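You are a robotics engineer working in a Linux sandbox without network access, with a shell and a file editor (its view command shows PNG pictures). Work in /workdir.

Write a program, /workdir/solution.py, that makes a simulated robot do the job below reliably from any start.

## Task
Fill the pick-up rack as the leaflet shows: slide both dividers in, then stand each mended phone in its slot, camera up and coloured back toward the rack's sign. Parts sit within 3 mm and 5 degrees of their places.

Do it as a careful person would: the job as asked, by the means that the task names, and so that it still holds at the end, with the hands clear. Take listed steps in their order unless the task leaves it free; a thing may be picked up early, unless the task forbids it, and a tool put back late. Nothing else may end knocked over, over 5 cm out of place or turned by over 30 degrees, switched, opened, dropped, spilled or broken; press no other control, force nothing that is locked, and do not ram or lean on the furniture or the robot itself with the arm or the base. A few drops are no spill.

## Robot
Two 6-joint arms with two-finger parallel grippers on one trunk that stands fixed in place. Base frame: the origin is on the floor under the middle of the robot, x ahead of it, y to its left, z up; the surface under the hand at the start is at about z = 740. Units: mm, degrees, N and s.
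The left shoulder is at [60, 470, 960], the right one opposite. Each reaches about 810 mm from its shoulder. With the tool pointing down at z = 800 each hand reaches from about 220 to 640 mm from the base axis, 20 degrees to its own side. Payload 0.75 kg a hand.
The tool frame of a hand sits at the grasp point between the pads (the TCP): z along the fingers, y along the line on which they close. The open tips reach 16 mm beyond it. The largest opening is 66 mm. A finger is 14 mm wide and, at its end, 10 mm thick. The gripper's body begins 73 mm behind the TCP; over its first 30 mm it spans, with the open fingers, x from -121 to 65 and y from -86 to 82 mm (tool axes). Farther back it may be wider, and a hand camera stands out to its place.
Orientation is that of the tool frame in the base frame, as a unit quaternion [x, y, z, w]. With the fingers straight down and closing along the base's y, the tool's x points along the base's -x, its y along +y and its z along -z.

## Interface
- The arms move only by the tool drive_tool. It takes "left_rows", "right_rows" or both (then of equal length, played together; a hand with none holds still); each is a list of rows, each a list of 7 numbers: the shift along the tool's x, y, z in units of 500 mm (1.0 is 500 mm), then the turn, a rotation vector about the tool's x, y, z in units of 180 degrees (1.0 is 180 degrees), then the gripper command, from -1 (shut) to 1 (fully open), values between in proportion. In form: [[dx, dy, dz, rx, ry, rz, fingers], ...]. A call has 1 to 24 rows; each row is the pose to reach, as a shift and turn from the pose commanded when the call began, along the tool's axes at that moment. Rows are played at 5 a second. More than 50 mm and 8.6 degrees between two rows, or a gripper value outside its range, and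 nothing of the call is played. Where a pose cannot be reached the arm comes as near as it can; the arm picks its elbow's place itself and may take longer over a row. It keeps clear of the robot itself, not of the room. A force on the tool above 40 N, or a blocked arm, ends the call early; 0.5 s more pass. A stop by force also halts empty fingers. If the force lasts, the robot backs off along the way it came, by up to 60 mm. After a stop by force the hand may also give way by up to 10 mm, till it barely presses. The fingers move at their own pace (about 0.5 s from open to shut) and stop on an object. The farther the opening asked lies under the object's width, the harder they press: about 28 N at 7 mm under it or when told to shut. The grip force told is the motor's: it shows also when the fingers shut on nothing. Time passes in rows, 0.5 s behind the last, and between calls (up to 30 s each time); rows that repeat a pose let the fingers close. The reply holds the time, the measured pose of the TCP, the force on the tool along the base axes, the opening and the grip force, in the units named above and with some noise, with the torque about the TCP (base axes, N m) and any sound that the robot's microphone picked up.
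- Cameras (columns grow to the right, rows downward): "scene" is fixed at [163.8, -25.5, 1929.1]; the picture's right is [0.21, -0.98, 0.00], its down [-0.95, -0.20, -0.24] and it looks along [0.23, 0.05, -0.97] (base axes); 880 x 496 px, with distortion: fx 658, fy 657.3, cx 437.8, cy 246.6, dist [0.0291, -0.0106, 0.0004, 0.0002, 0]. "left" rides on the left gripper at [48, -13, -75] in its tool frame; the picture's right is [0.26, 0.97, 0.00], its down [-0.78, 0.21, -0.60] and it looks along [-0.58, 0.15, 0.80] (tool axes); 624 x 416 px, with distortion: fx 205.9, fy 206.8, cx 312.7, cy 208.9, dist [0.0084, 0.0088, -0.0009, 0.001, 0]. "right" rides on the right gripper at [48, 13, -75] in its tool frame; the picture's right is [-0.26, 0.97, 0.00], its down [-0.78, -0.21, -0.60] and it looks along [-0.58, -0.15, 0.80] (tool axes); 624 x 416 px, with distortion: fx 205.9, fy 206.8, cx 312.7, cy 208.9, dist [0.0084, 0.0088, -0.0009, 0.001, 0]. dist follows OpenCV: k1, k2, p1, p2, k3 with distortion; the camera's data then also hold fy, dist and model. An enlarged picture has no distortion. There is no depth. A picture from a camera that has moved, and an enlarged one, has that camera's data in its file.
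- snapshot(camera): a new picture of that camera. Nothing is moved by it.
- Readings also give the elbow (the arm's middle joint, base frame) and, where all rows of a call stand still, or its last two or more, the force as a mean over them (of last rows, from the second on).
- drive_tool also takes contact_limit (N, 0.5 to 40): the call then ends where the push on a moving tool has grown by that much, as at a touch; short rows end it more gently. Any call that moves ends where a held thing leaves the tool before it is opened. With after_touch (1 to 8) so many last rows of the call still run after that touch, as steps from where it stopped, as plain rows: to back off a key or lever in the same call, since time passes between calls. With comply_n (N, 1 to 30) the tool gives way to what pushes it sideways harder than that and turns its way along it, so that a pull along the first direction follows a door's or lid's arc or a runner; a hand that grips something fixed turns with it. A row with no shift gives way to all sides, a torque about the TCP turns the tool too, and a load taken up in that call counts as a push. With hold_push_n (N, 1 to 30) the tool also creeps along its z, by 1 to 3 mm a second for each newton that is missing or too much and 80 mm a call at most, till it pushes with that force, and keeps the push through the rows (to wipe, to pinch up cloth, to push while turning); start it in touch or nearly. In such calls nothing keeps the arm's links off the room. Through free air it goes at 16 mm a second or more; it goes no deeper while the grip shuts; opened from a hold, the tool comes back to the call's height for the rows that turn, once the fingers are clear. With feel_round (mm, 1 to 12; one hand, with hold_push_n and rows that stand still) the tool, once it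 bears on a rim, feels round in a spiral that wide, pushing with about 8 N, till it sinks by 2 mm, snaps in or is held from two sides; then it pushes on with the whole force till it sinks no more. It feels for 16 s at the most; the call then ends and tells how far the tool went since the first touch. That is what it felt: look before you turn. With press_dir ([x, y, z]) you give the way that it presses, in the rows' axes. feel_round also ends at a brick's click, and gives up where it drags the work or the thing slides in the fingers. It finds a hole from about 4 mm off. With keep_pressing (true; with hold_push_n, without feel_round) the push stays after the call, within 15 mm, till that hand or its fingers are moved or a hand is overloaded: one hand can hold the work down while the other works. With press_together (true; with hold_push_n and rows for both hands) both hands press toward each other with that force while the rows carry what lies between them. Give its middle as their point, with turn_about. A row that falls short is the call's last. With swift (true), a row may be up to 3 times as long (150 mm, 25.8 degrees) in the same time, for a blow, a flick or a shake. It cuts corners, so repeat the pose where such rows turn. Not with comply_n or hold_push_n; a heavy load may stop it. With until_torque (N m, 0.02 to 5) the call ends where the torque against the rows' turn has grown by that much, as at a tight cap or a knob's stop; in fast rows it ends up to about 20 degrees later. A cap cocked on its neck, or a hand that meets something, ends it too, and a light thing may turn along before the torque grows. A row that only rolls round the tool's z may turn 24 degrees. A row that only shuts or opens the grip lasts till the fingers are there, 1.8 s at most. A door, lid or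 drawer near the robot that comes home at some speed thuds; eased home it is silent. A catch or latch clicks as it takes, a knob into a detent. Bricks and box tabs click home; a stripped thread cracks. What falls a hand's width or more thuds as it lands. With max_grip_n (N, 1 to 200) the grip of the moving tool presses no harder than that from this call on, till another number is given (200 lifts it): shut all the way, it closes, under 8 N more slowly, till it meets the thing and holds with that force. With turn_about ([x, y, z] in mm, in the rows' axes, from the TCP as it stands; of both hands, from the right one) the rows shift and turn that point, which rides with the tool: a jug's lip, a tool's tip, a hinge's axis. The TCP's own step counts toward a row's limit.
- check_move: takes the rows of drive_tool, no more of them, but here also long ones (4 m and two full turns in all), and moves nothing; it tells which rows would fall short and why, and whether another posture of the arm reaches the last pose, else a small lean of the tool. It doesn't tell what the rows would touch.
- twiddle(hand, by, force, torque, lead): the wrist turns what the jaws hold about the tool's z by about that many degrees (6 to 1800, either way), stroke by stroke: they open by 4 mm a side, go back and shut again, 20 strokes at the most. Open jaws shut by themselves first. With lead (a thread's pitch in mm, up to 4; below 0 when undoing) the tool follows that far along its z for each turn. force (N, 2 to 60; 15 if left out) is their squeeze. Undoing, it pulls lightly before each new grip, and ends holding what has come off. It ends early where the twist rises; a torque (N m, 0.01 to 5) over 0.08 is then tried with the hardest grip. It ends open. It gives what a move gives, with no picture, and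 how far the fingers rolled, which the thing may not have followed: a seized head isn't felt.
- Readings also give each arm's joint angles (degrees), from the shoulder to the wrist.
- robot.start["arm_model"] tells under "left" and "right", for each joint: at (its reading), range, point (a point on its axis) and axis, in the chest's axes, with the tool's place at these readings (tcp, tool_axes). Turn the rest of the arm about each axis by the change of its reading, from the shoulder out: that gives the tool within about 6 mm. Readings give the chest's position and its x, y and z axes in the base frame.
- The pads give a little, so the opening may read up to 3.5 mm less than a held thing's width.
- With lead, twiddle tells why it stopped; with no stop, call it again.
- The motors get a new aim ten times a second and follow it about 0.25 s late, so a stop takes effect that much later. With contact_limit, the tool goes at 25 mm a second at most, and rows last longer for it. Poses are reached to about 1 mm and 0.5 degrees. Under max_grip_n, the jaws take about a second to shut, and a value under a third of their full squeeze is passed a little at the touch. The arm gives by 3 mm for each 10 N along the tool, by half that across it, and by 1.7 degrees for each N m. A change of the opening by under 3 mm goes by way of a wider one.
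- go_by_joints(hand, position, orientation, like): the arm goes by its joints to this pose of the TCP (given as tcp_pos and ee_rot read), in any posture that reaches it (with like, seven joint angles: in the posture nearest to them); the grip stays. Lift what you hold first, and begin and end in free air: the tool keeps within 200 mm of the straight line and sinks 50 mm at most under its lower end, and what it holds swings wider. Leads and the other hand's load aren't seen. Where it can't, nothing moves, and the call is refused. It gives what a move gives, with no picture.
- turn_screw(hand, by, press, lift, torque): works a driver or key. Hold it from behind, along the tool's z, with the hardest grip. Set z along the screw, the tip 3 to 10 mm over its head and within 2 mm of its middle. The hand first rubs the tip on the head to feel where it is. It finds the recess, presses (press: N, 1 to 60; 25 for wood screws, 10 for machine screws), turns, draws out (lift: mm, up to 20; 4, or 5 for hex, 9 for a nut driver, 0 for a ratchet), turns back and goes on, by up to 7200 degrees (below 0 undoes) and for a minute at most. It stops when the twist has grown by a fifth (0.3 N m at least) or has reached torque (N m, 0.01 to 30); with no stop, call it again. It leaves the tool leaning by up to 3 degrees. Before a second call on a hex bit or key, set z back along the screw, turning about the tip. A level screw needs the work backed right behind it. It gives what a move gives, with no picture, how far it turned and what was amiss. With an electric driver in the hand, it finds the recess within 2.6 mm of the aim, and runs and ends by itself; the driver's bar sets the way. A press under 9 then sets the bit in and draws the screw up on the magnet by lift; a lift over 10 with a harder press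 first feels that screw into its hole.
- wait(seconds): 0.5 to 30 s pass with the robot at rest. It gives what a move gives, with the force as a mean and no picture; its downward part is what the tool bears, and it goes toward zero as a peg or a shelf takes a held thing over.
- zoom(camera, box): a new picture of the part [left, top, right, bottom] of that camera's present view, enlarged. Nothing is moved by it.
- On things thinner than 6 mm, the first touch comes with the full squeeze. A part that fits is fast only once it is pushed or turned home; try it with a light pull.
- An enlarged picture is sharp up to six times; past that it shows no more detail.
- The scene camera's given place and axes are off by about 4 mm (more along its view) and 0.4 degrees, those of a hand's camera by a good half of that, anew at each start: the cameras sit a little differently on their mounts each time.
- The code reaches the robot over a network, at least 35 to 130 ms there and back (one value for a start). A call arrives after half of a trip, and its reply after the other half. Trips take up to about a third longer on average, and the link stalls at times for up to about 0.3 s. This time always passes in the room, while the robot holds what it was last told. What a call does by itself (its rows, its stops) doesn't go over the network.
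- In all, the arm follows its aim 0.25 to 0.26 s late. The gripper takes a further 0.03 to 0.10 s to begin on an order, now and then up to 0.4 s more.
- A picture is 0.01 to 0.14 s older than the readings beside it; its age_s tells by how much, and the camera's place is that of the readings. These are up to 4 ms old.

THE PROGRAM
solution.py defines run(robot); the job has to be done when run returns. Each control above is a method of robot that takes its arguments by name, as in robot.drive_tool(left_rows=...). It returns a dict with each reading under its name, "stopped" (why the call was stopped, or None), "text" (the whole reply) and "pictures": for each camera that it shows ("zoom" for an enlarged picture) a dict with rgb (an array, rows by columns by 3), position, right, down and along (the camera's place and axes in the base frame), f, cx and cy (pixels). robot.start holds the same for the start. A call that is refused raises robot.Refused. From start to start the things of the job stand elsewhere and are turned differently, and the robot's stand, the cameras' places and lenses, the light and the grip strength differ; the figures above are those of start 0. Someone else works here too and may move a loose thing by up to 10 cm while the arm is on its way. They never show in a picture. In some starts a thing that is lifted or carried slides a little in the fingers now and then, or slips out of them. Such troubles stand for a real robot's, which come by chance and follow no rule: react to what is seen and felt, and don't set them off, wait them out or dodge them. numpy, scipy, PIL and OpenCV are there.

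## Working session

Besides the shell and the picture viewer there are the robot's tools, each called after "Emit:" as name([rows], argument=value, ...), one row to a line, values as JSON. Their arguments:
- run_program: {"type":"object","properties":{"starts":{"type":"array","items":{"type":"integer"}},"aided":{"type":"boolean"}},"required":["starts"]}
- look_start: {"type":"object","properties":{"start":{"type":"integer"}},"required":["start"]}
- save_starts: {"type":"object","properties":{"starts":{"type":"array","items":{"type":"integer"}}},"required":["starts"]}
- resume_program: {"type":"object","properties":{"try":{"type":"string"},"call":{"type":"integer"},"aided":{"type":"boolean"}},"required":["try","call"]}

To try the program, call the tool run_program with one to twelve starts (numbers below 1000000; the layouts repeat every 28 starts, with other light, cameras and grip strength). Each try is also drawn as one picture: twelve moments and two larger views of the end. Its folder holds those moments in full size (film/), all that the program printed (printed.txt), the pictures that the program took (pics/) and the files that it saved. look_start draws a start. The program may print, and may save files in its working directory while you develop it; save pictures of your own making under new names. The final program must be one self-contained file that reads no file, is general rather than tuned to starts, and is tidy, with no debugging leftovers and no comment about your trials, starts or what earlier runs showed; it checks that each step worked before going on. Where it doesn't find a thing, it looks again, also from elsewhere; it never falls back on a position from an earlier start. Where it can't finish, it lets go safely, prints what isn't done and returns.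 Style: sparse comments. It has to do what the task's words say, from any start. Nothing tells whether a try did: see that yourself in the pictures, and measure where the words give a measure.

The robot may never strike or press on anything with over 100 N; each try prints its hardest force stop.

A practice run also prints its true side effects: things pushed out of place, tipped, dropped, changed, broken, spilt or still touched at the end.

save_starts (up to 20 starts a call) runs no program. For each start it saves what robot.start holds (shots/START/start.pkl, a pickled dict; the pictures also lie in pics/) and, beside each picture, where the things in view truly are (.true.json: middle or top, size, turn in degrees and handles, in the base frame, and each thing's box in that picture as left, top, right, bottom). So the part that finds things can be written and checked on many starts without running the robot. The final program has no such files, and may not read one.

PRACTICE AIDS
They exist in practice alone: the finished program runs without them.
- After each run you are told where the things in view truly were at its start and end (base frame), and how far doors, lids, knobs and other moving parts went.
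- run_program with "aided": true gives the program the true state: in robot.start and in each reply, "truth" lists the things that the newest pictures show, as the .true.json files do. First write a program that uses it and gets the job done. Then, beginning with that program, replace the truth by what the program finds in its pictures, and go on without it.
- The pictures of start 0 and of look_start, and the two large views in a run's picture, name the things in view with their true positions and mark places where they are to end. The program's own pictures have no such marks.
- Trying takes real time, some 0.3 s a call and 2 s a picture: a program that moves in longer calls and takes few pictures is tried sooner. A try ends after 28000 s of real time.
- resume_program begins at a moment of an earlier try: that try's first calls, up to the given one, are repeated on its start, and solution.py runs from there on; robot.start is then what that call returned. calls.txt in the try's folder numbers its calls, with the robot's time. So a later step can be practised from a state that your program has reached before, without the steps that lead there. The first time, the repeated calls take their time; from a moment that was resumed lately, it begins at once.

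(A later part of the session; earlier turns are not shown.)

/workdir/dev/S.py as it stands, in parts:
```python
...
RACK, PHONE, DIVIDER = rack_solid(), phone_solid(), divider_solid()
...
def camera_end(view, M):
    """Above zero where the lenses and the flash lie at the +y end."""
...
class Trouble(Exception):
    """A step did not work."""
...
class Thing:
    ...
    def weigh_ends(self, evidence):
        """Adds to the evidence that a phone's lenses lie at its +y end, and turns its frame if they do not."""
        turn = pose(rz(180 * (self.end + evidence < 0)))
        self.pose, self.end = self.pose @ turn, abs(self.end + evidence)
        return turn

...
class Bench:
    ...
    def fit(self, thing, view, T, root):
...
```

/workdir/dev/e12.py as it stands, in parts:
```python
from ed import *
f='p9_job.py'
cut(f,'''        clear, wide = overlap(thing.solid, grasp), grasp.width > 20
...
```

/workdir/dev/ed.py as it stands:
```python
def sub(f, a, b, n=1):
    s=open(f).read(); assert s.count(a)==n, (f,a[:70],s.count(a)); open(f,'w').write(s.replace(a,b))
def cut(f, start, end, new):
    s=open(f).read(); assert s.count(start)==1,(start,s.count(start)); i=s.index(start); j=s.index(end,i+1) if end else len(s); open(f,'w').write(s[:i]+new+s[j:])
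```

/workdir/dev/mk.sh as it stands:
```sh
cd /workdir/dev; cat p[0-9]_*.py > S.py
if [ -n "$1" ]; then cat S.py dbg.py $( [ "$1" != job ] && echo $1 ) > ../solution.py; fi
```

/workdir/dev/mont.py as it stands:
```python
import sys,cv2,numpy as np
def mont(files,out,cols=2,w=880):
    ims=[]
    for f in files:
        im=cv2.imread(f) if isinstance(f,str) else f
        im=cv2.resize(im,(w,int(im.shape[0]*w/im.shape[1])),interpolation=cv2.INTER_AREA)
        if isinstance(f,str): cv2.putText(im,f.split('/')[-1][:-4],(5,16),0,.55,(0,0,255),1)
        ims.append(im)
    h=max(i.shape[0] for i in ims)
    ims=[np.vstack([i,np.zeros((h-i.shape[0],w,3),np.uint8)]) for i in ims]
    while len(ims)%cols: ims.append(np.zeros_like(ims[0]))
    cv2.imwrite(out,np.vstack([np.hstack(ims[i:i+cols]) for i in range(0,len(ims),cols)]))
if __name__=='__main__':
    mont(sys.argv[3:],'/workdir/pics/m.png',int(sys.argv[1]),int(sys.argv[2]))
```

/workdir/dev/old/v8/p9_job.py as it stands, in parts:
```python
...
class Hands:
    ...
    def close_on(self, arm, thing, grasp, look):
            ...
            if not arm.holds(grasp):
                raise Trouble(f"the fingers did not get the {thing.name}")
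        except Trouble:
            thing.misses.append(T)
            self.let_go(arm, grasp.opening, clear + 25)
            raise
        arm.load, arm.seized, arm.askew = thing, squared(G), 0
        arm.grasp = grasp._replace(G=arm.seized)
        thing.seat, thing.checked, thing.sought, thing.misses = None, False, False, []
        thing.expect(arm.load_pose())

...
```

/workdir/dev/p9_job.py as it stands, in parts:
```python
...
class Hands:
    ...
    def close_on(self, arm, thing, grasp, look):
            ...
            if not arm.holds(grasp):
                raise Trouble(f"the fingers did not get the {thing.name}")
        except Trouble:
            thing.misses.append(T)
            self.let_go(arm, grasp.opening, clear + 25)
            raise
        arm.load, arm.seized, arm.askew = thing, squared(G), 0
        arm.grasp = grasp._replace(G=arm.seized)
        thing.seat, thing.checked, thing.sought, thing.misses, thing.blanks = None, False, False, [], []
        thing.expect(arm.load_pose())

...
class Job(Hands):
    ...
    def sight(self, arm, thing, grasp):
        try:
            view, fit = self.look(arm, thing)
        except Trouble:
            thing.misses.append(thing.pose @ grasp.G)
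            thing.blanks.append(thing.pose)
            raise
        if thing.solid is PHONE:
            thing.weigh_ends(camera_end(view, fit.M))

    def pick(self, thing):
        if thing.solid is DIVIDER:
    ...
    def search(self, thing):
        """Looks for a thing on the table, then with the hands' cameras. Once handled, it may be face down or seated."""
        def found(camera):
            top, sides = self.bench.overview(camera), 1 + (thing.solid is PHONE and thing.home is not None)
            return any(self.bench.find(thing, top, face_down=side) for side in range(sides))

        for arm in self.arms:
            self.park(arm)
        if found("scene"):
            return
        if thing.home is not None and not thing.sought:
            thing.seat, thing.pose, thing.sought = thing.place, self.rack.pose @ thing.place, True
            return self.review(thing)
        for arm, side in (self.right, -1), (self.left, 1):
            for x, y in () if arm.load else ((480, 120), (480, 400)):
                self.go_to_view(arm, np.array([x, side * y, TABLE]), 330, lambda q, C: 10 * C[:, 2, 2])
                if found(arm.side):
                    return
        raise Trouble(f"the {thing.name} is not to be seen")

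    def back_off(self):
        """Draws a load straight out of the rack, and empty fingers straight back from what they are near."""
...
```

```bash
cd /workdir/runs/027_start68; python3 ../../dev/mont.py 3 520 f306_c407.jpg f302_c403.jpg f304_c403.jpg f332_c423.jpg f335_c425.jpg f312_c409.jpg; sed -n 918,1060p dbg.txt | grep -v 'scene' | cut -c1-200 | head -70
```

```text
 > pick 622 t 814.9 black phone
    go c623-625 left at [552.4 250.4 839.5] q [-33.  33.  95.  52.  37.  95.] off [-1.7  0.9  0.1 -0.1 -0.  -0.1] w 66.0
  f552 c626 left black phone q 0.75 n 194 col 0.3 plain 0.94 end 2.59 d [-4.9  1.7 -6.   0.3  3.3 -0.4] err [-0.9 -8.5 -6.2] yaw -1.4 (tilt 11/10)
  f553 c626 left black phone q 0.49 n 199 col 0.3 plain 0.95 end 2.81 d [-5.5  5.6 -6.9  1.8  0.5  5.8] err [ -0.4 -11.5  -7.3] yaw 4.5 (tilt 2/10)
  f554 c626 left black phone q 0.74 n 194 col 0.3 plain 0.94 end 2.59 d [-4.9  1.7 -6.1  0.2  3.3 -0.4] err [-0.8 -8.5 -6.3] yaw -1.4 (tilt 11/10)
    go c626-628 left at [622.3 273.  833.1] q [ -19.   57.   40.    2.   79. -101.] off [ 2.5  0.1 -2.   0.4  0.1  0.1] w 66.0
  f555 c629 left black phone q 0.89 n 138 col 0.4 plain 0.94 end 2.34 d [ 1.1 -1.6 -1.7 -1.7  0.   0.4] err [-1.8 -7.1 -8.2] yaw -1.0 (tilt 9/10)
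    go c629-631 left at [620.5 264.8 826.3] q [-11.  56.  49. -29.  73.  97.] off [ 1.  -0.3  0.8  0.1  0.2 -0. ] w 66.0
  f556 c632 left black phone q 0.46 n 105 col 0.8 plain 0.67 end 2.82 d [ 2.1 -0.3 13.7 -1.4  0.7 -1.1] err [-3.6 -4.4  5.3] yaw -2.0 (tilt 8/10)
  f557 c632 left black phone q 0.57 n 119 col 0.8 plain 0.78 end 2.89 d [ 1.1  8.  12.6  0.3 -0.   2.3] err [ -4.  -14.9   4.4] yaw 1.3 (tilt 0/10)
  f558 c632 left black phone q 0.48 n 104 col 0.8 plain 0.65 end 2.74 d [ 2.  -1.2 14.2 -1.2 -0.6 -1.2] err [-3.5 -3.5  5.6] yaw -2.3 (tilt 8/10)
Trying again: the black phone is not where it was.
 > recover 632 t 844.6
    go c632-634 left at [ 289.8  699.8 1030. ] q [ 45.  -6. 102.   1.  85.  -0.] off [ 0.6 -0.  -0.2  0.1  0.2 -0.2] w 66.0
 > search 649 t 851.4 black phone
    go c654-655 right at [ 491.  -233.   959.2] q [18. 23. 84. 30. 67. 71.] off [ 0.8  0.3 -0.  -0.   0.   0.1] w 22.1
  f592 c657 right black phone q 0.19 n 202 col 0.4 plain 0.95 end 0.83 d [ -7.1  -3.7   9.5  -9.6 -12.3  -3.9] err [-395.2 -381.1    9.5] yaw -163.9 (tilt 16/10)
  f593 c658 right black phone q 0.49 n 171 col 1.4 plain 0.03 end -4.59 d [-3.2 17.3 12.3 -3.5 -6.  -2.1] err [-276.2 -407.    12.3] yaw -83.9 (tilt 7/10)
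  f594 c658 right black phone q 0.46 n 172 col 1.2 plain 0.03 end -4.58 d [-3.   5.1 11.5  1.9 -8.6 -0.5] err [-277.1 -406.8   11.5] yaw -82.7 (tilt 9/10)
  f595 c658 right black phone q 0.29 n 218 col 1.8 plain 0.02 end 2.53 d [ -0.2  -6.3 -15.4  -0.2   9.4  -1.1] err [-239.7 -403.3  -15.4] yaw -83.2 (tilt 9/10)
  f596 c659 right black phone q 0.12 n 168 col 2.1 plain 0.76 end 0.01 d [  9.6   8.9   3.1  -2.6  -3.9 -11.1] err [-253.8 -294.9    3.1] yaw -88.0 (tilt 5/10)
  f597 c660 right black phone q 0.16 n 183 col 0.3 plain 0.96 end -3.58 d [ 6.   0.3  0.6  1.   0.6 11.5] err [-402.4 -366.6    0.6] yaw -117.5 (tilt 1/10)
    go c660-661 right at [ 514.6 -522.   951.8] q [-17.  33.  69.  26.  96.  37.] off [ 1.5 -0.2  0.9  0.1 -0.1 -0.1] w 22.1
  f598 c663 right black phone q 0.00 n 140 col 2.7 plain 0.23 end 0.29 d [-0.  0. -0.  0. -0.  0.] err [ 133.5 -681.    -0. ] yaw -88.0 (tilt 0/10)
  f599 c664 right black phone q 0.15 n 94 col 0.9 plain 0.95 end 0.65 d [  2.8  -1.1   3.9 -22.7  -3.8   6.1] err [ 171.5 -716.1    3.9] yaw -146.3 (tilt 23/10)
  f600 c665 right black phone q 0.04 n 89 col 0.4 plain 0.94 end -3.29 d [ 1.3  2.  -4.   5.5  0.  -1.2] err [ 111.3 -712.    -4. ] yaw -26.2 (tilt 5/10)
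    go c665-666 right at [ 289.8 -699.8 1030. ] q [-44.  -7. 104.  -3.  80.  -4.] off [ 0.8 -1.8  0.7 -0.1  0.2 -0. ] w 22.1
    go c666-667 left at [482.  258.1 949.1] q [-11.  20.  92. -41.  68. -64.] off [-0.5 -0.6  0.2  0.   0.1 -0.1] w 66.0
  f601 c669 left black phone q 0.15 n 160 col 0.5 plain 0.18 end 1.18 d [-4.8 -3.2  2.2  6.1  0.3 -3.1] err [-28.2   6.6   2.2] yaw -29.1 (tilt 6/10)
  f602 c670 left black phone q 0.16 n 201 col 0.9 plain 0.94 end 0.11 d [-6.5  2.1  9.3  8.6 -9.2  4.5] err [-394.9 -150.1    9.3] yaw 178.8 (tilt 13/10)
  f603 c671 left black phone q 0.14 n 117 col 2.0 plain 0.02 end -0.16 d [-7.9 -0.8 -8.4  1.2  7.7 -5.3] err [-257.9 -278.8   -8.4] yaw -86.2 (tilt 8/10)
  f604 c672 left black phone q 0.13 n 213 col 1.9 plain 0.32 end 3.46 d [ -4.4 -13.2 -12.4   2.4  -2.4  -7.6] err [ -48.3 -160.1  -12.4] yaw -89.6 (tilt 3/10)
    go c672-673 left at [519.3 534.5 947.8] q [ 20.  39.  60. -30. 105. -40.] off [-0.2 -2.5 -0.8  0.3 -0.3  0.5] w 66.0
  f605 c675 left black phone q 0.28 n 221 col 1.3 plain 0.08 end 2.70 d [ -1.5  -2.5  -1.8   6.6  16.5 -10.2] err [-31.5 -15.   -1.8] yaw -91.5 (tilt 18/10)
  f606 c675 left black phone q 0.29 n 216 col 1.3 plain 0.08 end 2.67 d [ -1.3 -14.7  -1.6   8.8  17.3 -11.1] err [-32.2 -14.8  -1.6] yaw -92.1 (tilt 19/10)
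  f607 c675 left black phone q 0.28 n 223 col 1.3 plain 0.08 end 2.71 d [-2.5 10.3 -2.8  5.9 16.4 -9.9] err [-31.3 -16.   -2.8] yaw -91.3 (tilt 17/10)
  f608 c676 left black phone q 0.03 n 212 col 2.7 plain 0.05 end 0.63 d [ 0.5 -1.4 -3.3 -1.4 -3.6  5.1] err [-230.    24.1   -3.3] yaw -92.8 (tilt 4/10)
  f609 c677 left black phone q 0.00 n 200 col 2.3 plain 0.94 end 0.00 d [ 0.4 -0.6  1.6 -3.3 -1.3  0.1] err [166.4 -39.1   1.6] yaw -172.8 (tilt 4/10)
  f610 c678 left black phone q 0.12 n 115 col 2.1 plain 0.85 end 0.01 d [-5.7  0.   1.8 -0.6  0.8 -1. ] err [-56.4 235.8   1.8] yaw -83.0 (tilt 1/10)
Trying again: the black phone is not to be seen.
 > recover 678 t 888.6
    go c678-679 left at [ 289.8  699.8 1030. ] q [ 45.  -6. 102.   1.  85.   0.] off [ 0.8 -0.  -0.7  0.1  0.1 -0. ] w 66.0
 > search 692 t 894.0 black phone
    go c697-698 right at [ 482.  -237.4  957.2] q [18. 19. 90. 32. 61. 89.] off [ 2.3  1.8 -0.3 -0.1  0.1  0. ] w 22.1
  f638 c700 right black phone q 0.20 n 200 col 0.4 plain 0.95 end 0.76 d [-7.2 -3.4 11.3 -6.9 -9.4 -6.5] err [-395.4 -383.4   11.3] yaw -167.0 (tilt 12/10)
  f639 c701 right black phone q 0.26 n 182 col 1.9 plain 0.03 end -4.67 d [ -8.5  10.5  19.1   1.3 -10.8   2.5] err [-274.8 -409.1   19.1] yaw -82.6 (tilt 11/10)
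  f640 c701 right black phone q 0.23 n 186 col 2.0 plain 0.03 end -4.60 d [-6.2 -0.5 10.5 -3.7 -7.5  0.8] err [-276.8 -406.7   10.5] yaw -83.9 (tilt 8/10)
  f641 c702 right black phone q 0.07 n 174 col 2.8 plain 0.96 end -2.65 d [ 5.6  2.   6.2  1.3 -5.   0.9] err [  44.1 -476.5    6.2] yaw -172.1 (tilt 5/10)
  f642 c703 right black phone q 0.18 n 167 col 0.4 plain 0.97 end -3.58 d [ 6.1  0.3  1.1  1.2  1.8 11.5] err [-404.8 -366.5    1.1] yaw -117.5 (tilt 2/10)
    go c703-704 right at [ 430.8 -507.5  956.8] q [-22.   4. 112.  33.  65.  60.] off [ 0.2 -0.2 -1.1  0.3  0.1 -0. ] w 22.1
  f643 c706 right black phone q 0.02 n 152 col 2.7 plain 0.95 end 3.01 d [-0.5 -0.  -0.4 -4.1 -2.7 -1.4] err [-356.9 -676.1   -0.4] yaw -162.3 (tilt 5/10)
    go c706-707 right at [ 289.8 -699.8 1030. ] q [-44.  -7. 104.  -3.  80.  -3.] off [ 0.5  0.9 -0.3  0.1  0.   0.2] w 22.1
    go c707-708 left at [516.1 243.5 955. ] q [-13.  33.  68. -34.  84. -61.] off [-0.3 -1.  -0.7  0.2 -0.3 -0.1] w 66.0
  f644 c710 left black phone q 0.52 n 194 col 0.3 plain 0.97 end 2.64 d [-2.4 -6.2 -4.2  8.1 -1.6 -1.4] err [-3.5 -5.1 -4.2] yaw -0.5 (tilt 8/10)
  f645 c710 left black phone q 0.56 n 187 col 0.3 plain 0.97 end 2.90 d [  0.7 -13.    4.    3.5  -6.1   0.2] err [ -7.2 -10.9   4. ] yaw 1.0 (tilt 7/10)
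  f646 c710 left black phone q 0.73 n 193 col 0.3 plain 0.97 end 2.65 d [-3.7  7.2 -8.6  8.2 -0.7 -1.5] err [-2.2 -5.6 -8.6] yaw -0.6 (tilt 8/10)
  f647 c711 left black phone q 0.22 n 158 col 0.8 plain 0.95 end 3.44 d [-3.7 -2.6 10.  11.9 -4.9  0.5] err [-393.1 -157.8   10. ] yaw 175.0 (tilt 13/10)
  f648 c712 left black phone q 0.08 n 128 col 1.7 plain 0.91 end -1.56 d [ -9.2  -1.    4.3  17.3 -16.8  -3. ] err [ -29.9 -224.9    4.3] yaw -159.6 (tilt 24/10)
  f649 c713 left black phone q 0.02 n 196 col 0.7 plain 0.95 end -0.90 d [ 0.4  0.3  0.2 -0.9  4.4 -1.3] err [-406.5 -163.     0.2] yaw -122.3 (tilt 4/10)
 > pick 713 t 923.1 black phone
    go c714-716 left at [573.9 247.  843.4] q [-30.  38.  80.  30.  49. 106.] off [-2.1 -2.6  1.3  0.4 -0.3  0.1] w 66.0
  f650 c717 left black phone q 0.70 n 192 col 0.3 plain 0.95 end 2.65 d [-2.1  3.   2.7  1.6  1.1 -0.1] err [-0.4 -8.4 -5.5] yaw -0.5 (tilt 10/10)
  f651 c717 left black phone q 0.53 n 191 col 0.3 plain 0.95 end 2.79 d [-2.6  5.4  0.4  0.7  0.3  1.6] err [ -0.3 -11.3  -8.2] yaw 1.0 (tilt 1/10)
  f652 c717 left black phone q 0.39 n 197 col 0.3 plain 0.94 end 2.87 d [ 1.   7.6  8.  -0.3 -0.6  0.8] err [ -3.9 -11.8   0.4] yaw 0.1 (tilt 8/10)
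    go c717-719 left at [622.5 271.5 833.1] q [ -20.   58.   38.    2.   81. -102.] off [ 1.6  0.2 -1.7 -0.1  0.2  0.3] w 66.0
  f653 c720 left black phone q 0.87 n 140 col 0.4 plain 0.94 end 2.28 d [ 1.6 -1.5 -2.2 -0.6 -0.  -0.4] err [-1.8 -7.1 -7.9] yaw -0.9 (tilt 9/10)
    line c721 left off [ 0.6 -0.4  0.3 -0.2  0.1  0.1] F [-26.9  11.2   3.4] w 66.0
  f654 c722 left black phone q 0.87 n 151 col 0.6 plain 0.89 end 2.22 d [ 0.5  0.5  0.8 -0.2 -0.5 -0.1] err [-2.4 -7.4 -7.1] yaw -1.1 (tilt 9/10)
    line c723 left off [-0.3 -0.9 -1.2  0.4  0.1 -0. ] F [-22.7   9.4   3.1] w 66.0
    line c724 left off [ 0.2 -0.7 -2.3  0.5  0.2  0. ] F [-27.6  10.7   4.8] w 66.0
```

View /workdir/pics/m.png

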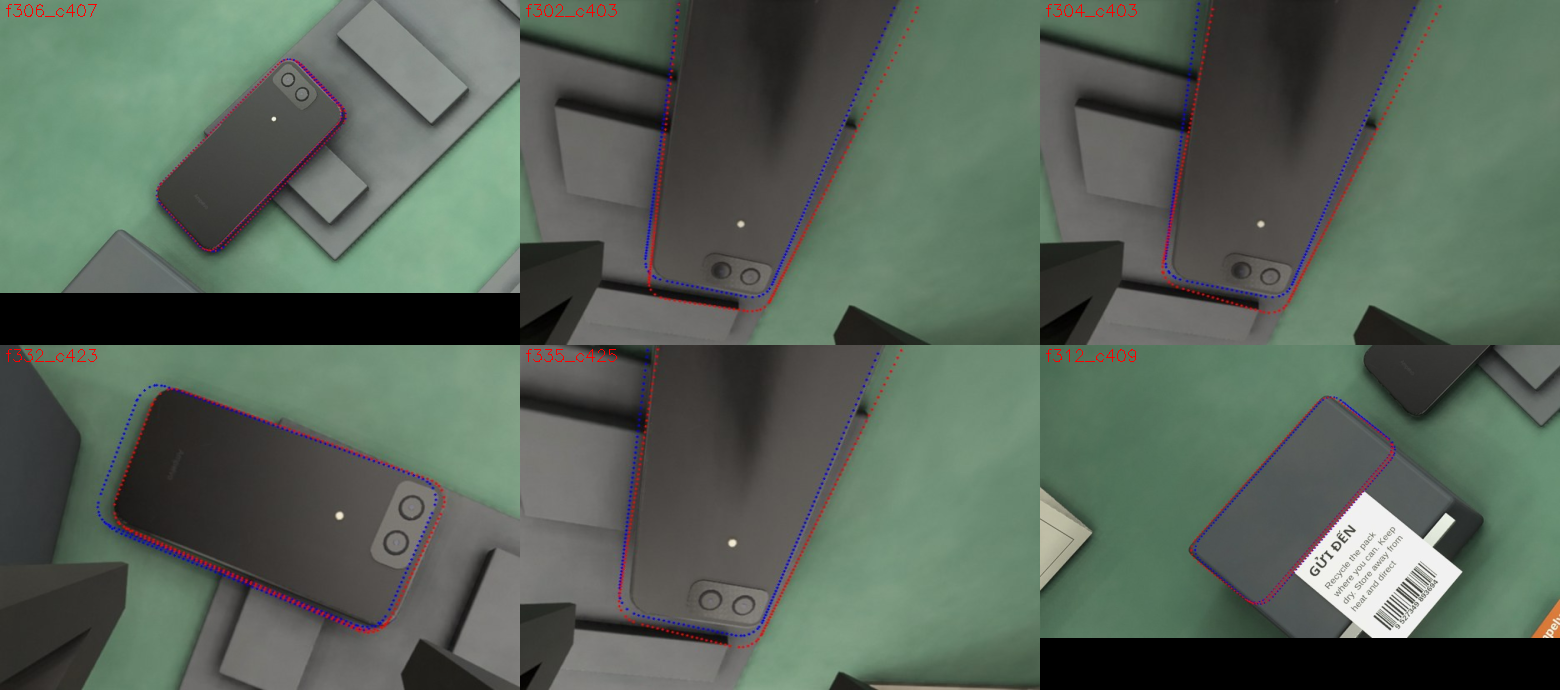

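```bash
cd /workdir/dev; f=../runs/027_start64/dbg.txt; n=$(grep -n STOPPED $f | head -1 | cut -d: -f1); grep -n STOPPED $f; sed -n $((n-8)),$((n+8))p $f | cut -c1-220; cat p6_control.py
```

```text
912:  STOPPED 598 stopped in row 2 (right hand): the force on the tool passed its limit at 40 N (the readings are from after the stop); the commanded pose is now the measured one
  AGREED purple phone [-0.4 -0.9 -0. ] 1.0 mm 0.1 deg TRUE [-1.2 -2.  -0.5] tilt 90
 > pick 590 t 895.2 red phone
    go c591-592 right at [ 338.4 -242.2  826.6] q [ 40.  16. 117.  -0.  44.  31.] off [-1.2  0.3 -0.5 -0.2  0.   0. ] w 66.2
  f418 c593 right red phone q 0.93 n 142 col 0.4 plain 0.94 end 3.04 d [-0.8 -0.6 -1.8  0.1  0.1  0.2] err [-4.8 -0.9 -1.8] yaw -0.4 (tilt 0/0)
    line c594 right off [ 0.2 -0.8  0.1  0.1 -0.2 -0.1] F [2.3 0.9 6.4] w 66.2
  f419 c595 right red phone q 0.93 n 132 col 0.4 plain 0.76 end 3.24 d [ 0.6 -0.6 -0.1  0.3 -0.1  0. ] err [-5.3 -1.6 -1.9] yaw -0.4 (tilt 0/0)
    line c596 right off [-0.7 -0.1 -0.9 -0.1  0.  -0.1] F [2.3 1.6 6.6] w 66.2
    line c597 right off [ 0.2 -0.9 -1.2  0.   0.1 -0.1] F [ 0.8  0.  13.9] w 66.2
  STOPPED 598 stopped in row 2 (right hand): the force on the tool passed its limit at 40 N (the readings are from after the stop); the commanded pose is now the measured one
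    grip c600 right 0 w 58.2 32.9
  HOLD right wide  tip [ 0.  -0.2 -2.4] dir [  0.  -0. -10.] q [ 40.  26. 120.  -1.  32.  32.]
    line c601 right off [-0.9  0.5  0.   0.  -0.   0.1] F [  1.   -1.  -12.1] w 58.2
  f420 c602 right red phone q 0.93 n 112 col 0.4 d [ 0.2 -0.4  0.   0.1  0.  -0.1] err [-4.7 -0.9 -1. ] yaw -0.6 (tilt 1/0)
  f421 c602 right red phone q 0.93 n 112 col 0.4 d [ 0.2 -0.4  0.   0.1  0.  -0.1] err [-4.7 -0.9 -1. ] yaw -0.6 (tilt 1/0)
 > hand_over 602 t 910.0 right
    go c602-603 right at [439.3  13.4 908.9] q [ 50.  34.  77.  15.  32. 112.] off [-0.1 -2.6  1.6  0.2  0.1 -0. ] w 58.2
  f422 c604 right red phone q 0.92 n 113 col 0.2 d [ 0.1 -0.2  0.  -0.1  0.1 -0.1] err [-3.4 -1.1 -1.1] yaw -0.7 (tilt 36/36)


# ---------------------------------------------------------------- moving and looking


class Trouble(Exception):
    """A step did not work."""


class Arm:
    """Joint angles q are as read; poses are true ones, as far as the calibration knows."""

    def __init__(self, side, start):
        self.side, self.errors = side, np.zeros(9)
        self.take(start)
        self.mount = self.lens = inv(forward(side, self.q)) @ View(start["pictures"][side]).told
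        self.aim, self.opening = self.q.copy(), OPEN
        self.load = self.grasp = self.seized = None
        self.drags, self.askew = [6.0], 0
        self.lag = np.c_[[0, 1.55, 0.3, 0, 0, 0], [0.19, 1.15, 0.46, 0.2, 0.24, 0.22], [0, 1.1, 0, 0.35, 0.27, 0]]
        self.doubt = np.array([np.diag([0.1, 0.02, 0.05])] * 6)

    def take(self, reply):
        self.told_angles = list(reply[self.side + "_joint angles"])
        self.q = np.delete(self.told_angles, 2) * MIRROR[self.side]
        self.width, self.upward_force = reply[self.side + "_gripper_width"], reply[self.side + "_wrist_force"][2]

    def stretched(self):
        """With the elbow nearly straight, the joints' friction alone can read as a force that stops a move."""
        return self.q[2] < 56

    def holds(self, grasp):
        return abs(self.width - grasp.width + 0.8) < min(4.5, 0.45 * grasp.width)

    def tool(self, q=None, errors=None):
        errors = self.errors if errors is None else errors
        T = forward(self.side, (self.q if q is None else q) + errors[..., :6])
        T[..., :3, 3] += errors[..., 6:]
        return T

    def joints(self, T):
        return inverse(self.side, shift(*-self.errors[6:]) @ T) - self.errors[:6]

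    def load_pose(self):
        return self.tool() @ inv(self.grasp.G)

    def bones(self, q):
        elbow, wrist, T = links(self.side, q + self.errors[:6])
        chain = np.stack([(SHOULDER[self.side] + elbow) / 2, elbow, wrist, T[..., :3, 3] - 140 * T[..., :3, 2]], -2)
        return chain + self.errors[6:]

    def aims(self, path):
        """Commands that lead each joint by what its friction and sag will hold it back."""
        at, aim, way, out = self.q.copy(), self.aim.copy(), np.zeros(6), []
        for q in path:
            moves = abs(q - at) > 0.09
            way = np.where(moves, np.sign(q - at), way)
            aim = np.where(moves, q - (self.lag * lag_terms(q, way)).sum(1), aim)
            at = np.where(moves, q, at)
            out.append(aim)
        return np.array(out), way

    def at_ease(self, share):
        """A command that holds the arm where it is, without pushing against friction or what it touches."""
        neutral = self.q - (self.lag * lag_terms(self.q, np.zeros(6))).sum(1)
        return neutral + np.clip(self.aim - neutral, -share * self.lag[:, 1], share * self.lag[:, 1])

    def learn_lag(self, before, way):
        for j, terms in enumerate(lag_terms(self.q, way)):
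            self.doubt[j] += np.diag([0.001, 0.0002, 0.0001]) * (1 + min(abs(self.q - before).max(), 30) / 3)
            surprise = np.clip(self.q[j] - self.aim[j] - terms @ self.lag[j], -1.2, 1.2)
            if way[j] and (abs(self.q[j] - before[j]) > 0.15 or surprise * way[j] < 0):
                gain = self.doubt[j] @ terms / (terms @ self.doubt[j] @ terms + 0.06)
                self.lag[j] += gain * surprise
                self.lag[j, 1] = np.clip(self.lag[j, 1], 0, 2.5)
                self.doubt[j] -= np.outer(gain, terms @ self.doubt[j])


def lag_terms(q, way):
    """For each joint an offset, friction against its way, and sag under the weight that it bears."""
    angles = np.radians([q[1] + BEND, q[1] + q[2], q[3], q[4]])
    (upper, fore, roll, bend), cosines = np.sin(angles), np.cos(angles)
    weight = np.array([0, upper + 0.85 * fore - 1.4, 0, -fore * roll * bend,
                       fore * cosines[2] * cosines[3] + cosines[1] * bend, 0])
    return np.c_[np.ones(6), -way * (1 + weight * [0, 0.5, 0, 0, 0, 0]), weight]


def row_lengths(side, path):
    """How many rows at full speed each leg of a path of joint angles takes."""
    T = forward(side, path)
    cosine = (np.einsum("nij,nij->n", T[1:, :3, :3], T[:-1, :3, :3]) - 1) / 2
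    return np.max([np.linalg.norm(np.diff(T[:, :3, 3], axis=0), axis=1) / 47,
                   np.degrees(np.arccos(cosine.clip(-1, 1))) / 8.2, abs(np.diff(path, axis=0)).max(1) / 12], 0)


def split_legs(path, extra):
    return np.vstack([path[:1]] + [np.linspace(a, b, int(n) + 2)[1:] for a, b, n in zip(path, path[1:], extra)])


def subdivide(path, step):
    return split_legs(path, abs(np.diff(path, axis=0)).max(1) / step)


class Calibration:
    """Joint zeros, base shifts and the scene camera's mount, fitted to each arm's sightings of one thing."""

    PARTS = {"left": np.arange(9), "right": np.arange(9, 18), "scene": np.arange(18, 24)}
    PRIOR = np.array(([1, 0.5, 0.5, 3, 2, 3, 3, 3, 3] * 2) + [4, 4, 6, 0.4, 0.4, 0.4]) ** -2.0

    def __init__(self, arms):
        self.arms, self.values, self.marks = arms, np.zeros(24), {}
        self.covariance = np.diag(1 / self.PRIOR)

    def camera(self, view, values=None):
        values = self.values[None, self.PARTS[view.camera]] if values is None else values
        if view.camera == "scene":
            return view.told @ np.array([twist(v) for v in values])
        return self.arms[view.camera].tool(view.q, values) @ self.arms[view.camera].lens

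    def slopes(self, view, before, after):
        """The twist of before @ camera @ after, and how it changes with the camera's values."""
        part = self.PARTS[view.camera]
        trials = self.values[part] + np.vstack([0 * part, 0.01 * np.eye(len(part))])
        r = untwist(before @ self.camera(view, trials) @ after)
        return r[0], (r[1:] - r[0]).T / 0.01

    def doubt(self, view):
        """Root of the spread of a camera's pose, in its own frame."""
        J, part = self.slopes(view, inv(view.T), np.eye(4))[1], self.PARTS[view.camera]
        rest = [0.1, 0.01] if view.camera == "scene" else [1.0, 0.4]
        return np.linalg.cholesky(J @ self.covariance[np.ix_(part, part)] @ J.T + np.diag(np.repeat(rest, 3) ** 2))

    def begin(self, arm, thing, view, fit):
        self.values[self.PARTS[arm.side]] = 0
        self.marks[arm.side] = SimpleNamespace(pose=view.T @ fit.M, level=thing.solid is RACK, sightings=[])
        self.add(arm, view, fit)

    def add(self, arm, view, fit):
        mark, far = self.marks[arm.side], view.camera == "scene"
        own = [0.2] * 3 + [0.05] * 3 if mark.level else [0.3] * 3 + ([4, 4, 0.3] if far else [0.7, 1.2, 0.2])
        ray = pose(rot(np.degrees(np.cross([0, 0, 1], unit(fit.M[:3, 3])))))
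        seen = [0.5, 0.5, 6 if mark.level else 15, 0.03, 0.03, 0.03] if far else [0.8] * 3 + [0.2] * 3
        root = spread((inv(fit.M) @ ray, seen), (np.eye(4), own))
        mark.sightings.append((view, fit.M, inv(root @ root.T + 4 * inv(fit.information + 1e-3 * np.eye(6)))))
        self.solve()
        view.T = self.camera(view)[0]

    def solve(self):
        marks = list(self.marks.values())
        for tolerance in 1e4, 300, 40, 20, 20:
            H = np.diag(np.r_[self.PRIOR, np.zeros(6 * len(marks))])
            pull = np.r_[-self.PRIOR * self.values, np.zeros(6 * len(marks))]
            for k, mark in enumerate(marks):
                own = np.arange(24 + 6 * k, 30 + 6 * k)
                if mark.level:
                    H[own[2:5], own[2:5]] += 30
                    pull[own[2:5]] += 30 * untwist(inv(mark.pose) @ levelled(mark.pose))[2:5]
                for view, M, weight in mark.sightings:
                    r, J = self.slopes(view, inv(mark.pose), M)
                    J, index = np.c_[J, -np.eye(6)], np.r_[self.PARTS[view.camera], own]
                    weight = weight / (1 + r @ weight @ r / tolerance)
                    H[np.ix_(index, index)] += J.T @ weight @ J
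                    pull[index] -= J.T @ weight @ r
            step = np.linalg.solve(H, pull)
            self.values += step[:24]
            for mark, d in zip(marks, step[24:].reshape(-1, 6)):
                mark.pose = mark.pose @ twist(d)
        self.covariance = inv(H)[:24, :24]
        for side, arm in self.arms.items():
            arm.errors = self.values[self.PARTS[side]]


class Rig:
    """The robot's arms and cameras."""

    def __init__(self, robot):
        self.robot = robot
        self.arms = {side: Arm(side, robot.start) for side in SIDES}
        self.left, self.right = self.arms.values()
        self.calibration = Calibration(self.arms)
        self.cameras = {name: View(picture) for name, picture in robot.start["pictures"].items()}
        self.gain = np.float32(1)

    def send(self, arm, aims):
        """Plays commands as rows; True if they were stopped."""
        path = np.vstack([arm.aim, aims])
        aims = split_legs(path, row_lengths(arm.side, path) / 1.03)[1:]
        return any(self.play(arm, chunk) for chunk in np.array_split(aims, (len(aims) - 1) // 22 + 1))

    def play(self, arm, aims):
        base = inv(forward(arm.side, arm.aim))
        fingers = float(np.clip(2 * arm.opening / OPEN - 1, -1, 1))
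        rows = [[*(untwist(base @ T) / ([500] * 3 + [180] * 3)).tolist(), fingers] for T in forward(arm.side, aims)]
        try:
            reply = self.robot.drive_tool(**{arm.side + "_rows": rows})
        except self.robot.Refused as refusal:
            raise Trouble(f"a move was refused: {refusal}")
        for each in self.arms.values():
            each.take(reply)
        arm.aim = aims[-1].copy()
        if reply["stopped"]:
            self.anchor(arm)
        if arm.load and not arm.holds(arm.grasp):
            thing, arm.load = arm.load, None
            raise Trouble(f"the {thing.name} has left the {arm.side} hand")
        return reply["stopped"]

    def anchor(self, arm):
        """Rows count from the commanded pose, which is unknown at first and after a stop. This sets it anew."""
        arm.aim = arm.at_ease(0)
        T = forward(arm.side, arm.aim)
        try:
            arm.take(self.robot.go_by_joints(hand=arm.side, position=T[:3, 3].tolist(), like=arm.told_angles,
                                             orientation=Rotation.from_matrix(T[:3, :3]).as_quat().tolist()))
        except self.robot.Refused:
            arm.aim = arm.q.copy()

    def drive(self, arm, path, speed=1.0, free=True):
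        """Follows joint angles, easing in and out; True if it was stopped."""
        before = arm.q.copy()
        fine = subdivide(np.vstack([arm.q, path]), 0.4)
        aims, way = arm.aims(fine[1:])
        done = np.cumsum(row_lengths(arm.side, fine))
        asked = np.cumsum(row_lengths(arm.side, np.vstack([arm.aim, aims])))
        picks, i = [], -1
        while i < len(aims) - 1:
            at, led = (done[i], asked[i]) if picks else (0, 0)
            step = min(speed, 0.35 + 0.8 * at, 0.12 + 0.55 * (done[-1] - at))
            i = max(i + 1, min(np.searchsorted(done, at + step), np.searchsorted(asked, led + 1)) - 1)
            picks.append(i)
        stopped = self.send(arm, aims[picks])
        if free and not stopped:
            arm.learn_lag(before, way)
        return stopped

    def line(self, arm, T, speed=0.5, free=True):
        """A straight move; free says that nothing is touched on the way."""
        for attempt in range(5):
            start = arm.tool()
            count = int(max(np.divide(apart(start, T), (5, 2)))) + 1
            path = arm.joints(np.array([between(start, T, (k + 1) / count) for k in range(count)]))
            if (path < LOWEST - [5, 5, 10, 5, 9, 5]).any() or (path > HIGHEST + [5, 4, 8, 5, 4, 5]).any() or \
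                    abs(np.diff(path, axis=0, prepend=arm.q[None])).max() > 40:
                raise Trouble(f"the {arm.side} arm cannot get there in a straight line")
            if not self.drive(arm, path, speed, free):
                break
            if attempt == 4 or not arm.stretched():
                raise Trouble(f"the {arm.side} hand has met something")
        if free and start[2, 3] - T[2, 3] > 8:
            arm.drags = arm.drags[-5:] + [arm.upward_force]

    def settle(self, arm, T, miss, run_up=None, speed=0.4, free=True, tries=6):
        """Goes to a pose till miss() is under 1. Friction is most alike if it comes from run_up each time."""
        for attempt in range(tries):
            if miss() < 1 + 0.12 * attempt:
                return True
            if run_up is not None and attempt in (2, 4):
                self.line(arm, run_up, speed, free)
            self.line(arm, T, speed, free)
        return miss() < 2

    def grip(self, arm, opening, ease=False):
        if opening != arm.opening:
            arm.opening = opening
            for _ in range(3):
                if not self.send(arm, np.array([arm.at_ease(0.3) if ease else arm.aim] * 2)):
                    break

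    def zoom(self, camera, points, margin=12):
        """An enlarged picture of these points."""
        full, arm = self.cameras[camera], self.arms.get(camera)
        if arm:
            full.T = arm.tool() @ arm.mount
        u = np.clip(full.project(points), 0, full.size)
        middle = (u.max(0) + u.min(0)) / 2
        half = np.maximum((u.max(0) - u.min(0)) / 2 + margin, full.size / 12)
        corners = np.r_[np.maximum(middle - half, 0), np.minimum(middle + half, full.size)]
        try:
            picture = self.robot.zoom(camera=camera, box=[int(c) for c in corners])["pictures"]["zoom"]
        except self.robot.Refused as refusal:
            raise Trouble(f"a picture was refused: {refusal}")
        view = View(picture, np.float32(1) if arm else self.gain)
        view.camera = camera
        if arm:
            view.q = arm.q
            view.blockers = [(fingers_solid(arm.width, 0.6), inv(arm.lens))]
        view.T = self.calibration.camera(view)[0]
        return view
```

```bash
cd /workdir/dev; cat > e13.py <<'EOF'
from ed import *
sub('p9_job.py', '''            raise
        if thing.solid is PHONE:
            thing.weigh_ends(camera_end(view, fit.M))
''', '''            raise
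        thing.blanks = []
        if thing.solid is PHONE:
            thing.weigh_ends(camera_end(view, fit.M))
''', 1)
sub('p9_job.py', '''                    return
        raise Trouble(f"the {thing.name} is not to be seen")
''', '''                    return
        thing.blanks = []
        raise Trouble(f"the {thing.name} is not to be seen")
''', 1)
sub('p9_job.py', '''        thing.seat, thing.checked, thing.sought, thing.misses, thing.blanks = None, False, False, [], []
''', '''        thing.seat, thing.checked, thing.sought, thing.misses = None, False, False, []
''', 1)
EOF
python3 e13.py; sh mk.sh job; OMP_NUM_THREADS=1 timeout 500 python3 t17.py 0 2>&1 | tail -5; cat p7_plan.py
```

```text
0 slide [-36.   0. -18.] 0 0 1 1 1 1 1 1 1 1 1 rows 2268 calls 333 cpu 32


# ---------------------------------------------------------------- grasps and paths

Grasp = namedtuple("Grasp", "G width opening cost final", defaults=[False])
STANDOFF, BONE = 70.0, 42.0
TIPS = box(PAD_X - 5, PAD_X + 5, -34, 34, TIP, TIP)[::2]
SOLES = box(-6, PAD_X + 5, -40, 40, TIP, TIP)[::2]
HEELS = np.array([(x, side * y, TIP) for x in (PAD_X - 5, PAD_X + 5) for side in (-1, 1) for y in (38, 43)])
PADS = shift(PAD_X, 0, TIP - 6)


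def flat_grasp(angle, x, y, flip, cost=0.0):
    """Across a phone's thickness, with the fingertips at x, y; angle 0 comes from the camera end."""
    return Grasp(pose(rz(angle) @ rx(90) @ rz(flip), (x, y, 0)) @ shift(-PAD_X, 0, -TIP), 8.0, 32.0, cost)


def edge_grasp(angle, y, flip, cost=0.0):
    """Across a phone's width; angle 0 comes from the camera end, 90 from the back."""
    return Grasp(pose(rx(90 + angle) @ rz(90 + flip), (0, y, 0)) @ shift(-PAD_X, 0, 9 - TIP), 59.0, OPEN, cost)


RELAYS = [flat_grasp(angle * side, x * side, y, flip, cost) for angle, x, y, cost, sides in (
    (180, 0, -22, 0.5, [1]), (180, 0, -38, 1.5, [1]), (0, 0, 26, 2, [1]), (0, 0, 38, 3, [1]),
    (150, -3, -24, 1, [1, -1]), (125, -5, -32, 1.5, [1, -1]), (90, 0, -32, 2, [1, -1]), (90, 0, 0, 1.5, [1, -1]),
    (90, 0, 32, 3, [1, -1]), (55, -5, 32, 3, [1, -1])) for side in sides for flip in (0, 180)]
FINALS = [flat_grasp(angle, -0.25 * angle, y, flip, abs(angle) / 10 + cost) for angle in range(-70, 71, 10)
          for y, cost in ((38, 0), (47, 3), (51, 8)) for flip in (0, 180)]
FINALS += [edge_grasp(angle, 46, flip, 20 + abs(angle) / 10) for angle in range(-40, 41, 10) for flip in (0, 180)]
TAKES = RELAYS + [grasp._replace(final=True) for grasp in FINALS]
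TAKE_COSTS = np.array([8 + grasp.cost for grasp in TAKES])
DIVIDER_GRASPS = [Grasp(pose(rx(180 + angle) @ rz(90 + flip), (0, 21, 83 + abs(angle) / 10)) @ shift(-PAD_X, 0, -TIP),
                        3.0, 26.0, abs(angle) / 10 + max(angle, 0) / 10 + cost, True)
                  for angle in range(-60, 61, 10) for flip, cost in ((0, 6), (180, 0))]
WALL_GRASPS = [Grasp(pose(ry(180 + angle) @ rz(flip), (x, 0, abs(angle) / 12 - 10)) @ shift(-PAD_X, 0, -TIP),
                     12.2, 30.0, abs(angle) / 10 + abs(x) / 20)
               for angle in range(-30, 31, 15) for x in (0, -70, 70) for flip in (0, 180)]
TOP_OPTIONS = np.array(list(product(*(np.unique(np.outer([1, -1], values)) for values in (
    (0, 10, 20, 30, 40, 47, 53), (0, 14, 28, 42, 49), (0, 4, 8, 13))), (0, 180))))
TOP_FRAMES = np.array([pose(ry(roll)) @ edge_grasp(90 + tilt, y, flip).G for tilt, y, roll, flip in TOP_OPTIONS])


def bite(G):
    """How far down a lying phone's sides the higher fingertip reaches."""
    depth = 4 + np.sign(G[..., 2:3, 2]) * apply(G, TIPS)[..., 2]
    return depth.reshape(*G.shape[:-2], 2, 2).max(-2).min(-1)


def top_grasps(T):
    """Grasps across the width of a lying phone that keep the fingertips off what it lies on."""
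    G = pose(ry(0 if T[2, 2] > 0 else 180)) @ TOP_FRAMES
    tilt, y, roll, _ = TOP_OPTIONS.T
    bottom = T[2, 3] + T[2, 1] * G[:, 1, 3] - 4 - 30 * abs(T[2, 0])
    floor = bottom - np.clip(bottom - TABLE - 4, -0.4, 5.5)
    tool = T @ G
    deeper = np.minimum((floor - apply(tool, SOLES)[..., 2].min(1)) / np.minimum(tool[:, 2, 2], -0.1), 3)
    G[:, :3, 3] += deeper[:, None] * G[:, :3, 2]
    cost = (tilt / 18) ** 2 + (y / 14) ** 2 + abs(roll) / 2 + 2 * np.clip(7.5 - bite(G), 0, 9)
    return [Grasp(G[k], 59.0, OPEN, cost[k]) for k in np.flatnonzero((bite(G) > 3.8) & (tool[:, 2, 2] < -0.4))]


def squared(G):
    """Shut fingers bring a thing to their middle and turn it flat against their pads."""
    axis = np.round(G[:3, 1]) @ G[:3, :3]
    turn = PADS @ pose(rot(np.degrees(np.cross(axis, [0, 1, 0])))) @ inv(PADS)
    held = turn @ inv(G)
    held[1, 3] = 0
    return inv(held)


def hand_gap(solid, T, opening, spare=8):
    """Room between a solid and a hand at these poses; the hand's body is given more to spare."""
    hand = hand_model(round(opening))
    return np.minimum(solid.distance(apply(T, hand.fingers)).min(-1),
                      solid.distance(apply(T, hand.body)).min(-1) - spare)


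def overlap(solid, grasp):
    """How far back from a grasp the fingers are clear of the thing, whatever their opening."""
    back = np.arange(0, STANDOFF, 2)
    T = grasp.G @ np.array([shift(z=-d) for d in back])
    gap = solid.distance(apply(T, hand_model(round(grasp.width / 2)).fingers)).min(-1)
    return back[gap < 4].max(initial=0) + 2


def meeting_costs(giver, wanted):
    """What it costs to pass a phone on to each wanted one of TAKES; infinite where the hands have no room."""
    gap = np.zeros(len(TAKES))
    for opening in {taker.opening for taker in TAKES}:
        group = np.flatnonzero(wanted & [taker.opening == opening for taker in TAKES])
        gap[group] = np.inf
        for back in 0, 30, 60:
            T = inv(giver.G) @ np.array([taker.G for taker in TAKES])[group]
            for mine, theirs, where in (giver.opening, opening, T), (opening, giver.opening, inv(T)):
                room = hand_gap(hand_model(round(mine)).solid, where @ shift(z=-back), theirs)
                gap[group] = np.minimum(gap[group], room)
            group = group[gap[group] > 6]
    return np.where(gap > 6, TAKE_COSTS + np.clip(16 - gap, 0, 10) / 2, np.inf)


@lru_cache(None)
def relay_table():
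    return np.array([meeting_costs(giver, np.ones(len(TAKES), bool)) for giver in RELAYS])


def costs_to_go(final_costs):
    """For each giving hand, the cost from each of TAKES in the other hand to a phone that is seated."""
    count = len(RELAYS)
    in_left, in_right = np.full(len(TAKES), np.inf), np.r_[np.full(count, np.inf), final_costs]
    for _ in range(2):
        in_left[:count] = (relay_table() + in_right).min(1)
        in_right[:count] = (relay_table() + in_left).min(1)
    return {"left": in_right, "right": in_left}


def bone_points(bones):
    share = np.linspace(0, 1, 8)[:, None]
    return (bones[..., :-1, None, :] * (1 - share) + bones[..., 1:, None, :] * share).reshape(*bones.shape[:-2], -1, 3)


def arm_pieces(arm, q=None, opening=None):
    q = arm.q if q is None else q
    ball = box(-1, 1, -1, 1, -1, 1) * 0.8 * BONE
    bones = arm.bones(q)
    hand = hand_model(round(arm.width if opening is None else opening))
    return [apply(arm.tool(q), piece) for piece in hand.solid.corners] + \
        [np.vstack([a + ball, b + ball]) for a, b in zip(bones[:-1], bones[1:])]


def arm_gap(world, arm, q, opening, grasp=None, load=None, spare=8):
    T = arm.tool(q)
    gap = np.minimum(hand_gap(world, T, opening, spare), world.distance(bone_points(arm.bones(q))).min(-1) - BONE)
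    if load:
        gap = np.minimum(gap, world.distance(apply(T @ inv(grasp.G), load.hull_points)).min(-1))
    return gap


def duration(a, b):
    return (abs(b - a) / [5, 5, 6, 9, 8, 9]).max(-1) + 0.02 * abs(b - a).sum(-1)


def way_points(arm, ends, rng):
    """Postures above and behind both ends of a move, and random ones between those."""
    nodes = list(ends)
    for T in arm.tool(ends):
        out = unit((T[:3, 3] - SHOULDER[arm.side]) * [1, 1, 0])
        for up, back, pitch in product((0, 45, 100, 170), (0, 60, 140), (0, 15, 35)):
            nodes.append(arm.joints(pose(rot(np.cross(out, [0, 0, pitch])) @ T[:3, :3],
                                         T[:3, 3] - back * out + [0, 0, up])))
    a, b = np.array(nodes)[rng.integers(len(nodes), size=(2, 80))]
    nodes = np.vstack([nodes[2:], a + rng.random((80, 6)) * (b - a)])
    return nodes[np.isfinite(strain(nodes))]


def shortest_route(nodes, cost, clear):
    """From the first node to the second. Only the legs of promising routes are checked."""
    checked = set()
    while len(checked) < 600:
        length, previous = dijkstra(cost, indices=1, return_predecessors=True)
        if not np.isfinite(length[0]):
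            break
        route = [0]
        while route[-1] != 1:
            route.append(previous[route[-1]])
        fresh = [leg for leg in map(frozenset, zip(route, route[1:])) if leg not in checked]
        if not fresh:
            return nodes[route[1:]]
        checked.add(fresh[0])
        i, j = fresh[0]
        q = subdivide(nodes[[i, j]], 1.5)
        if not (clear(q[::5]).all() and clear(q).all()):
            cost[i, j] = cost[j, i] = np.inf
    return None


def find_path(world, arm, goal, safe_area, rng):
    """Joint angles from where the arm is to the goal, clear of the world. A load keeps over the safe area."""
    def gaps(q):
        return arm_gap(world, arm, q, max(arm.width, arm.opening), arm.grasp, arm.load)

    def clear(q):
        away = np.linalg.norm(arm.tool(q)[:, None, :3, 3] - end_places, axis=2) + abs(q[:, None] - ends).max(2)
        return gaps(q) > np.minimum(margin, (np.minimum(end_gaps - 1.5, 0.7 * end_gaps) + 0.1 * away).min(1))

    ends = np.array([arm.q, goal])
    end_gaps, end_places = gaps(ends), arm.tool(ends)[:, :3, 3]
    for margin in 25, 25, 20, 15:
        nodes = way_points(arm, ends, rng)
        nodes = np.vstack([ends, nodes[clear(nodes)]])
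        cost = duration(nodes[:, None], nodes) + 1
        if arm.load:
            at = (arm.tool((nodes[:, None] + nodes) / 2) @ inv(arm.grasp.G))[..., :3, 3]
            cost *= 1 + safe_area.distance(at).clip(0) / 40
        route = shortest_route(nodes, cost, clear)
        if route is not None:
            return route
    raise Trouble(f"no clear way for the {arm.side} arm")
```

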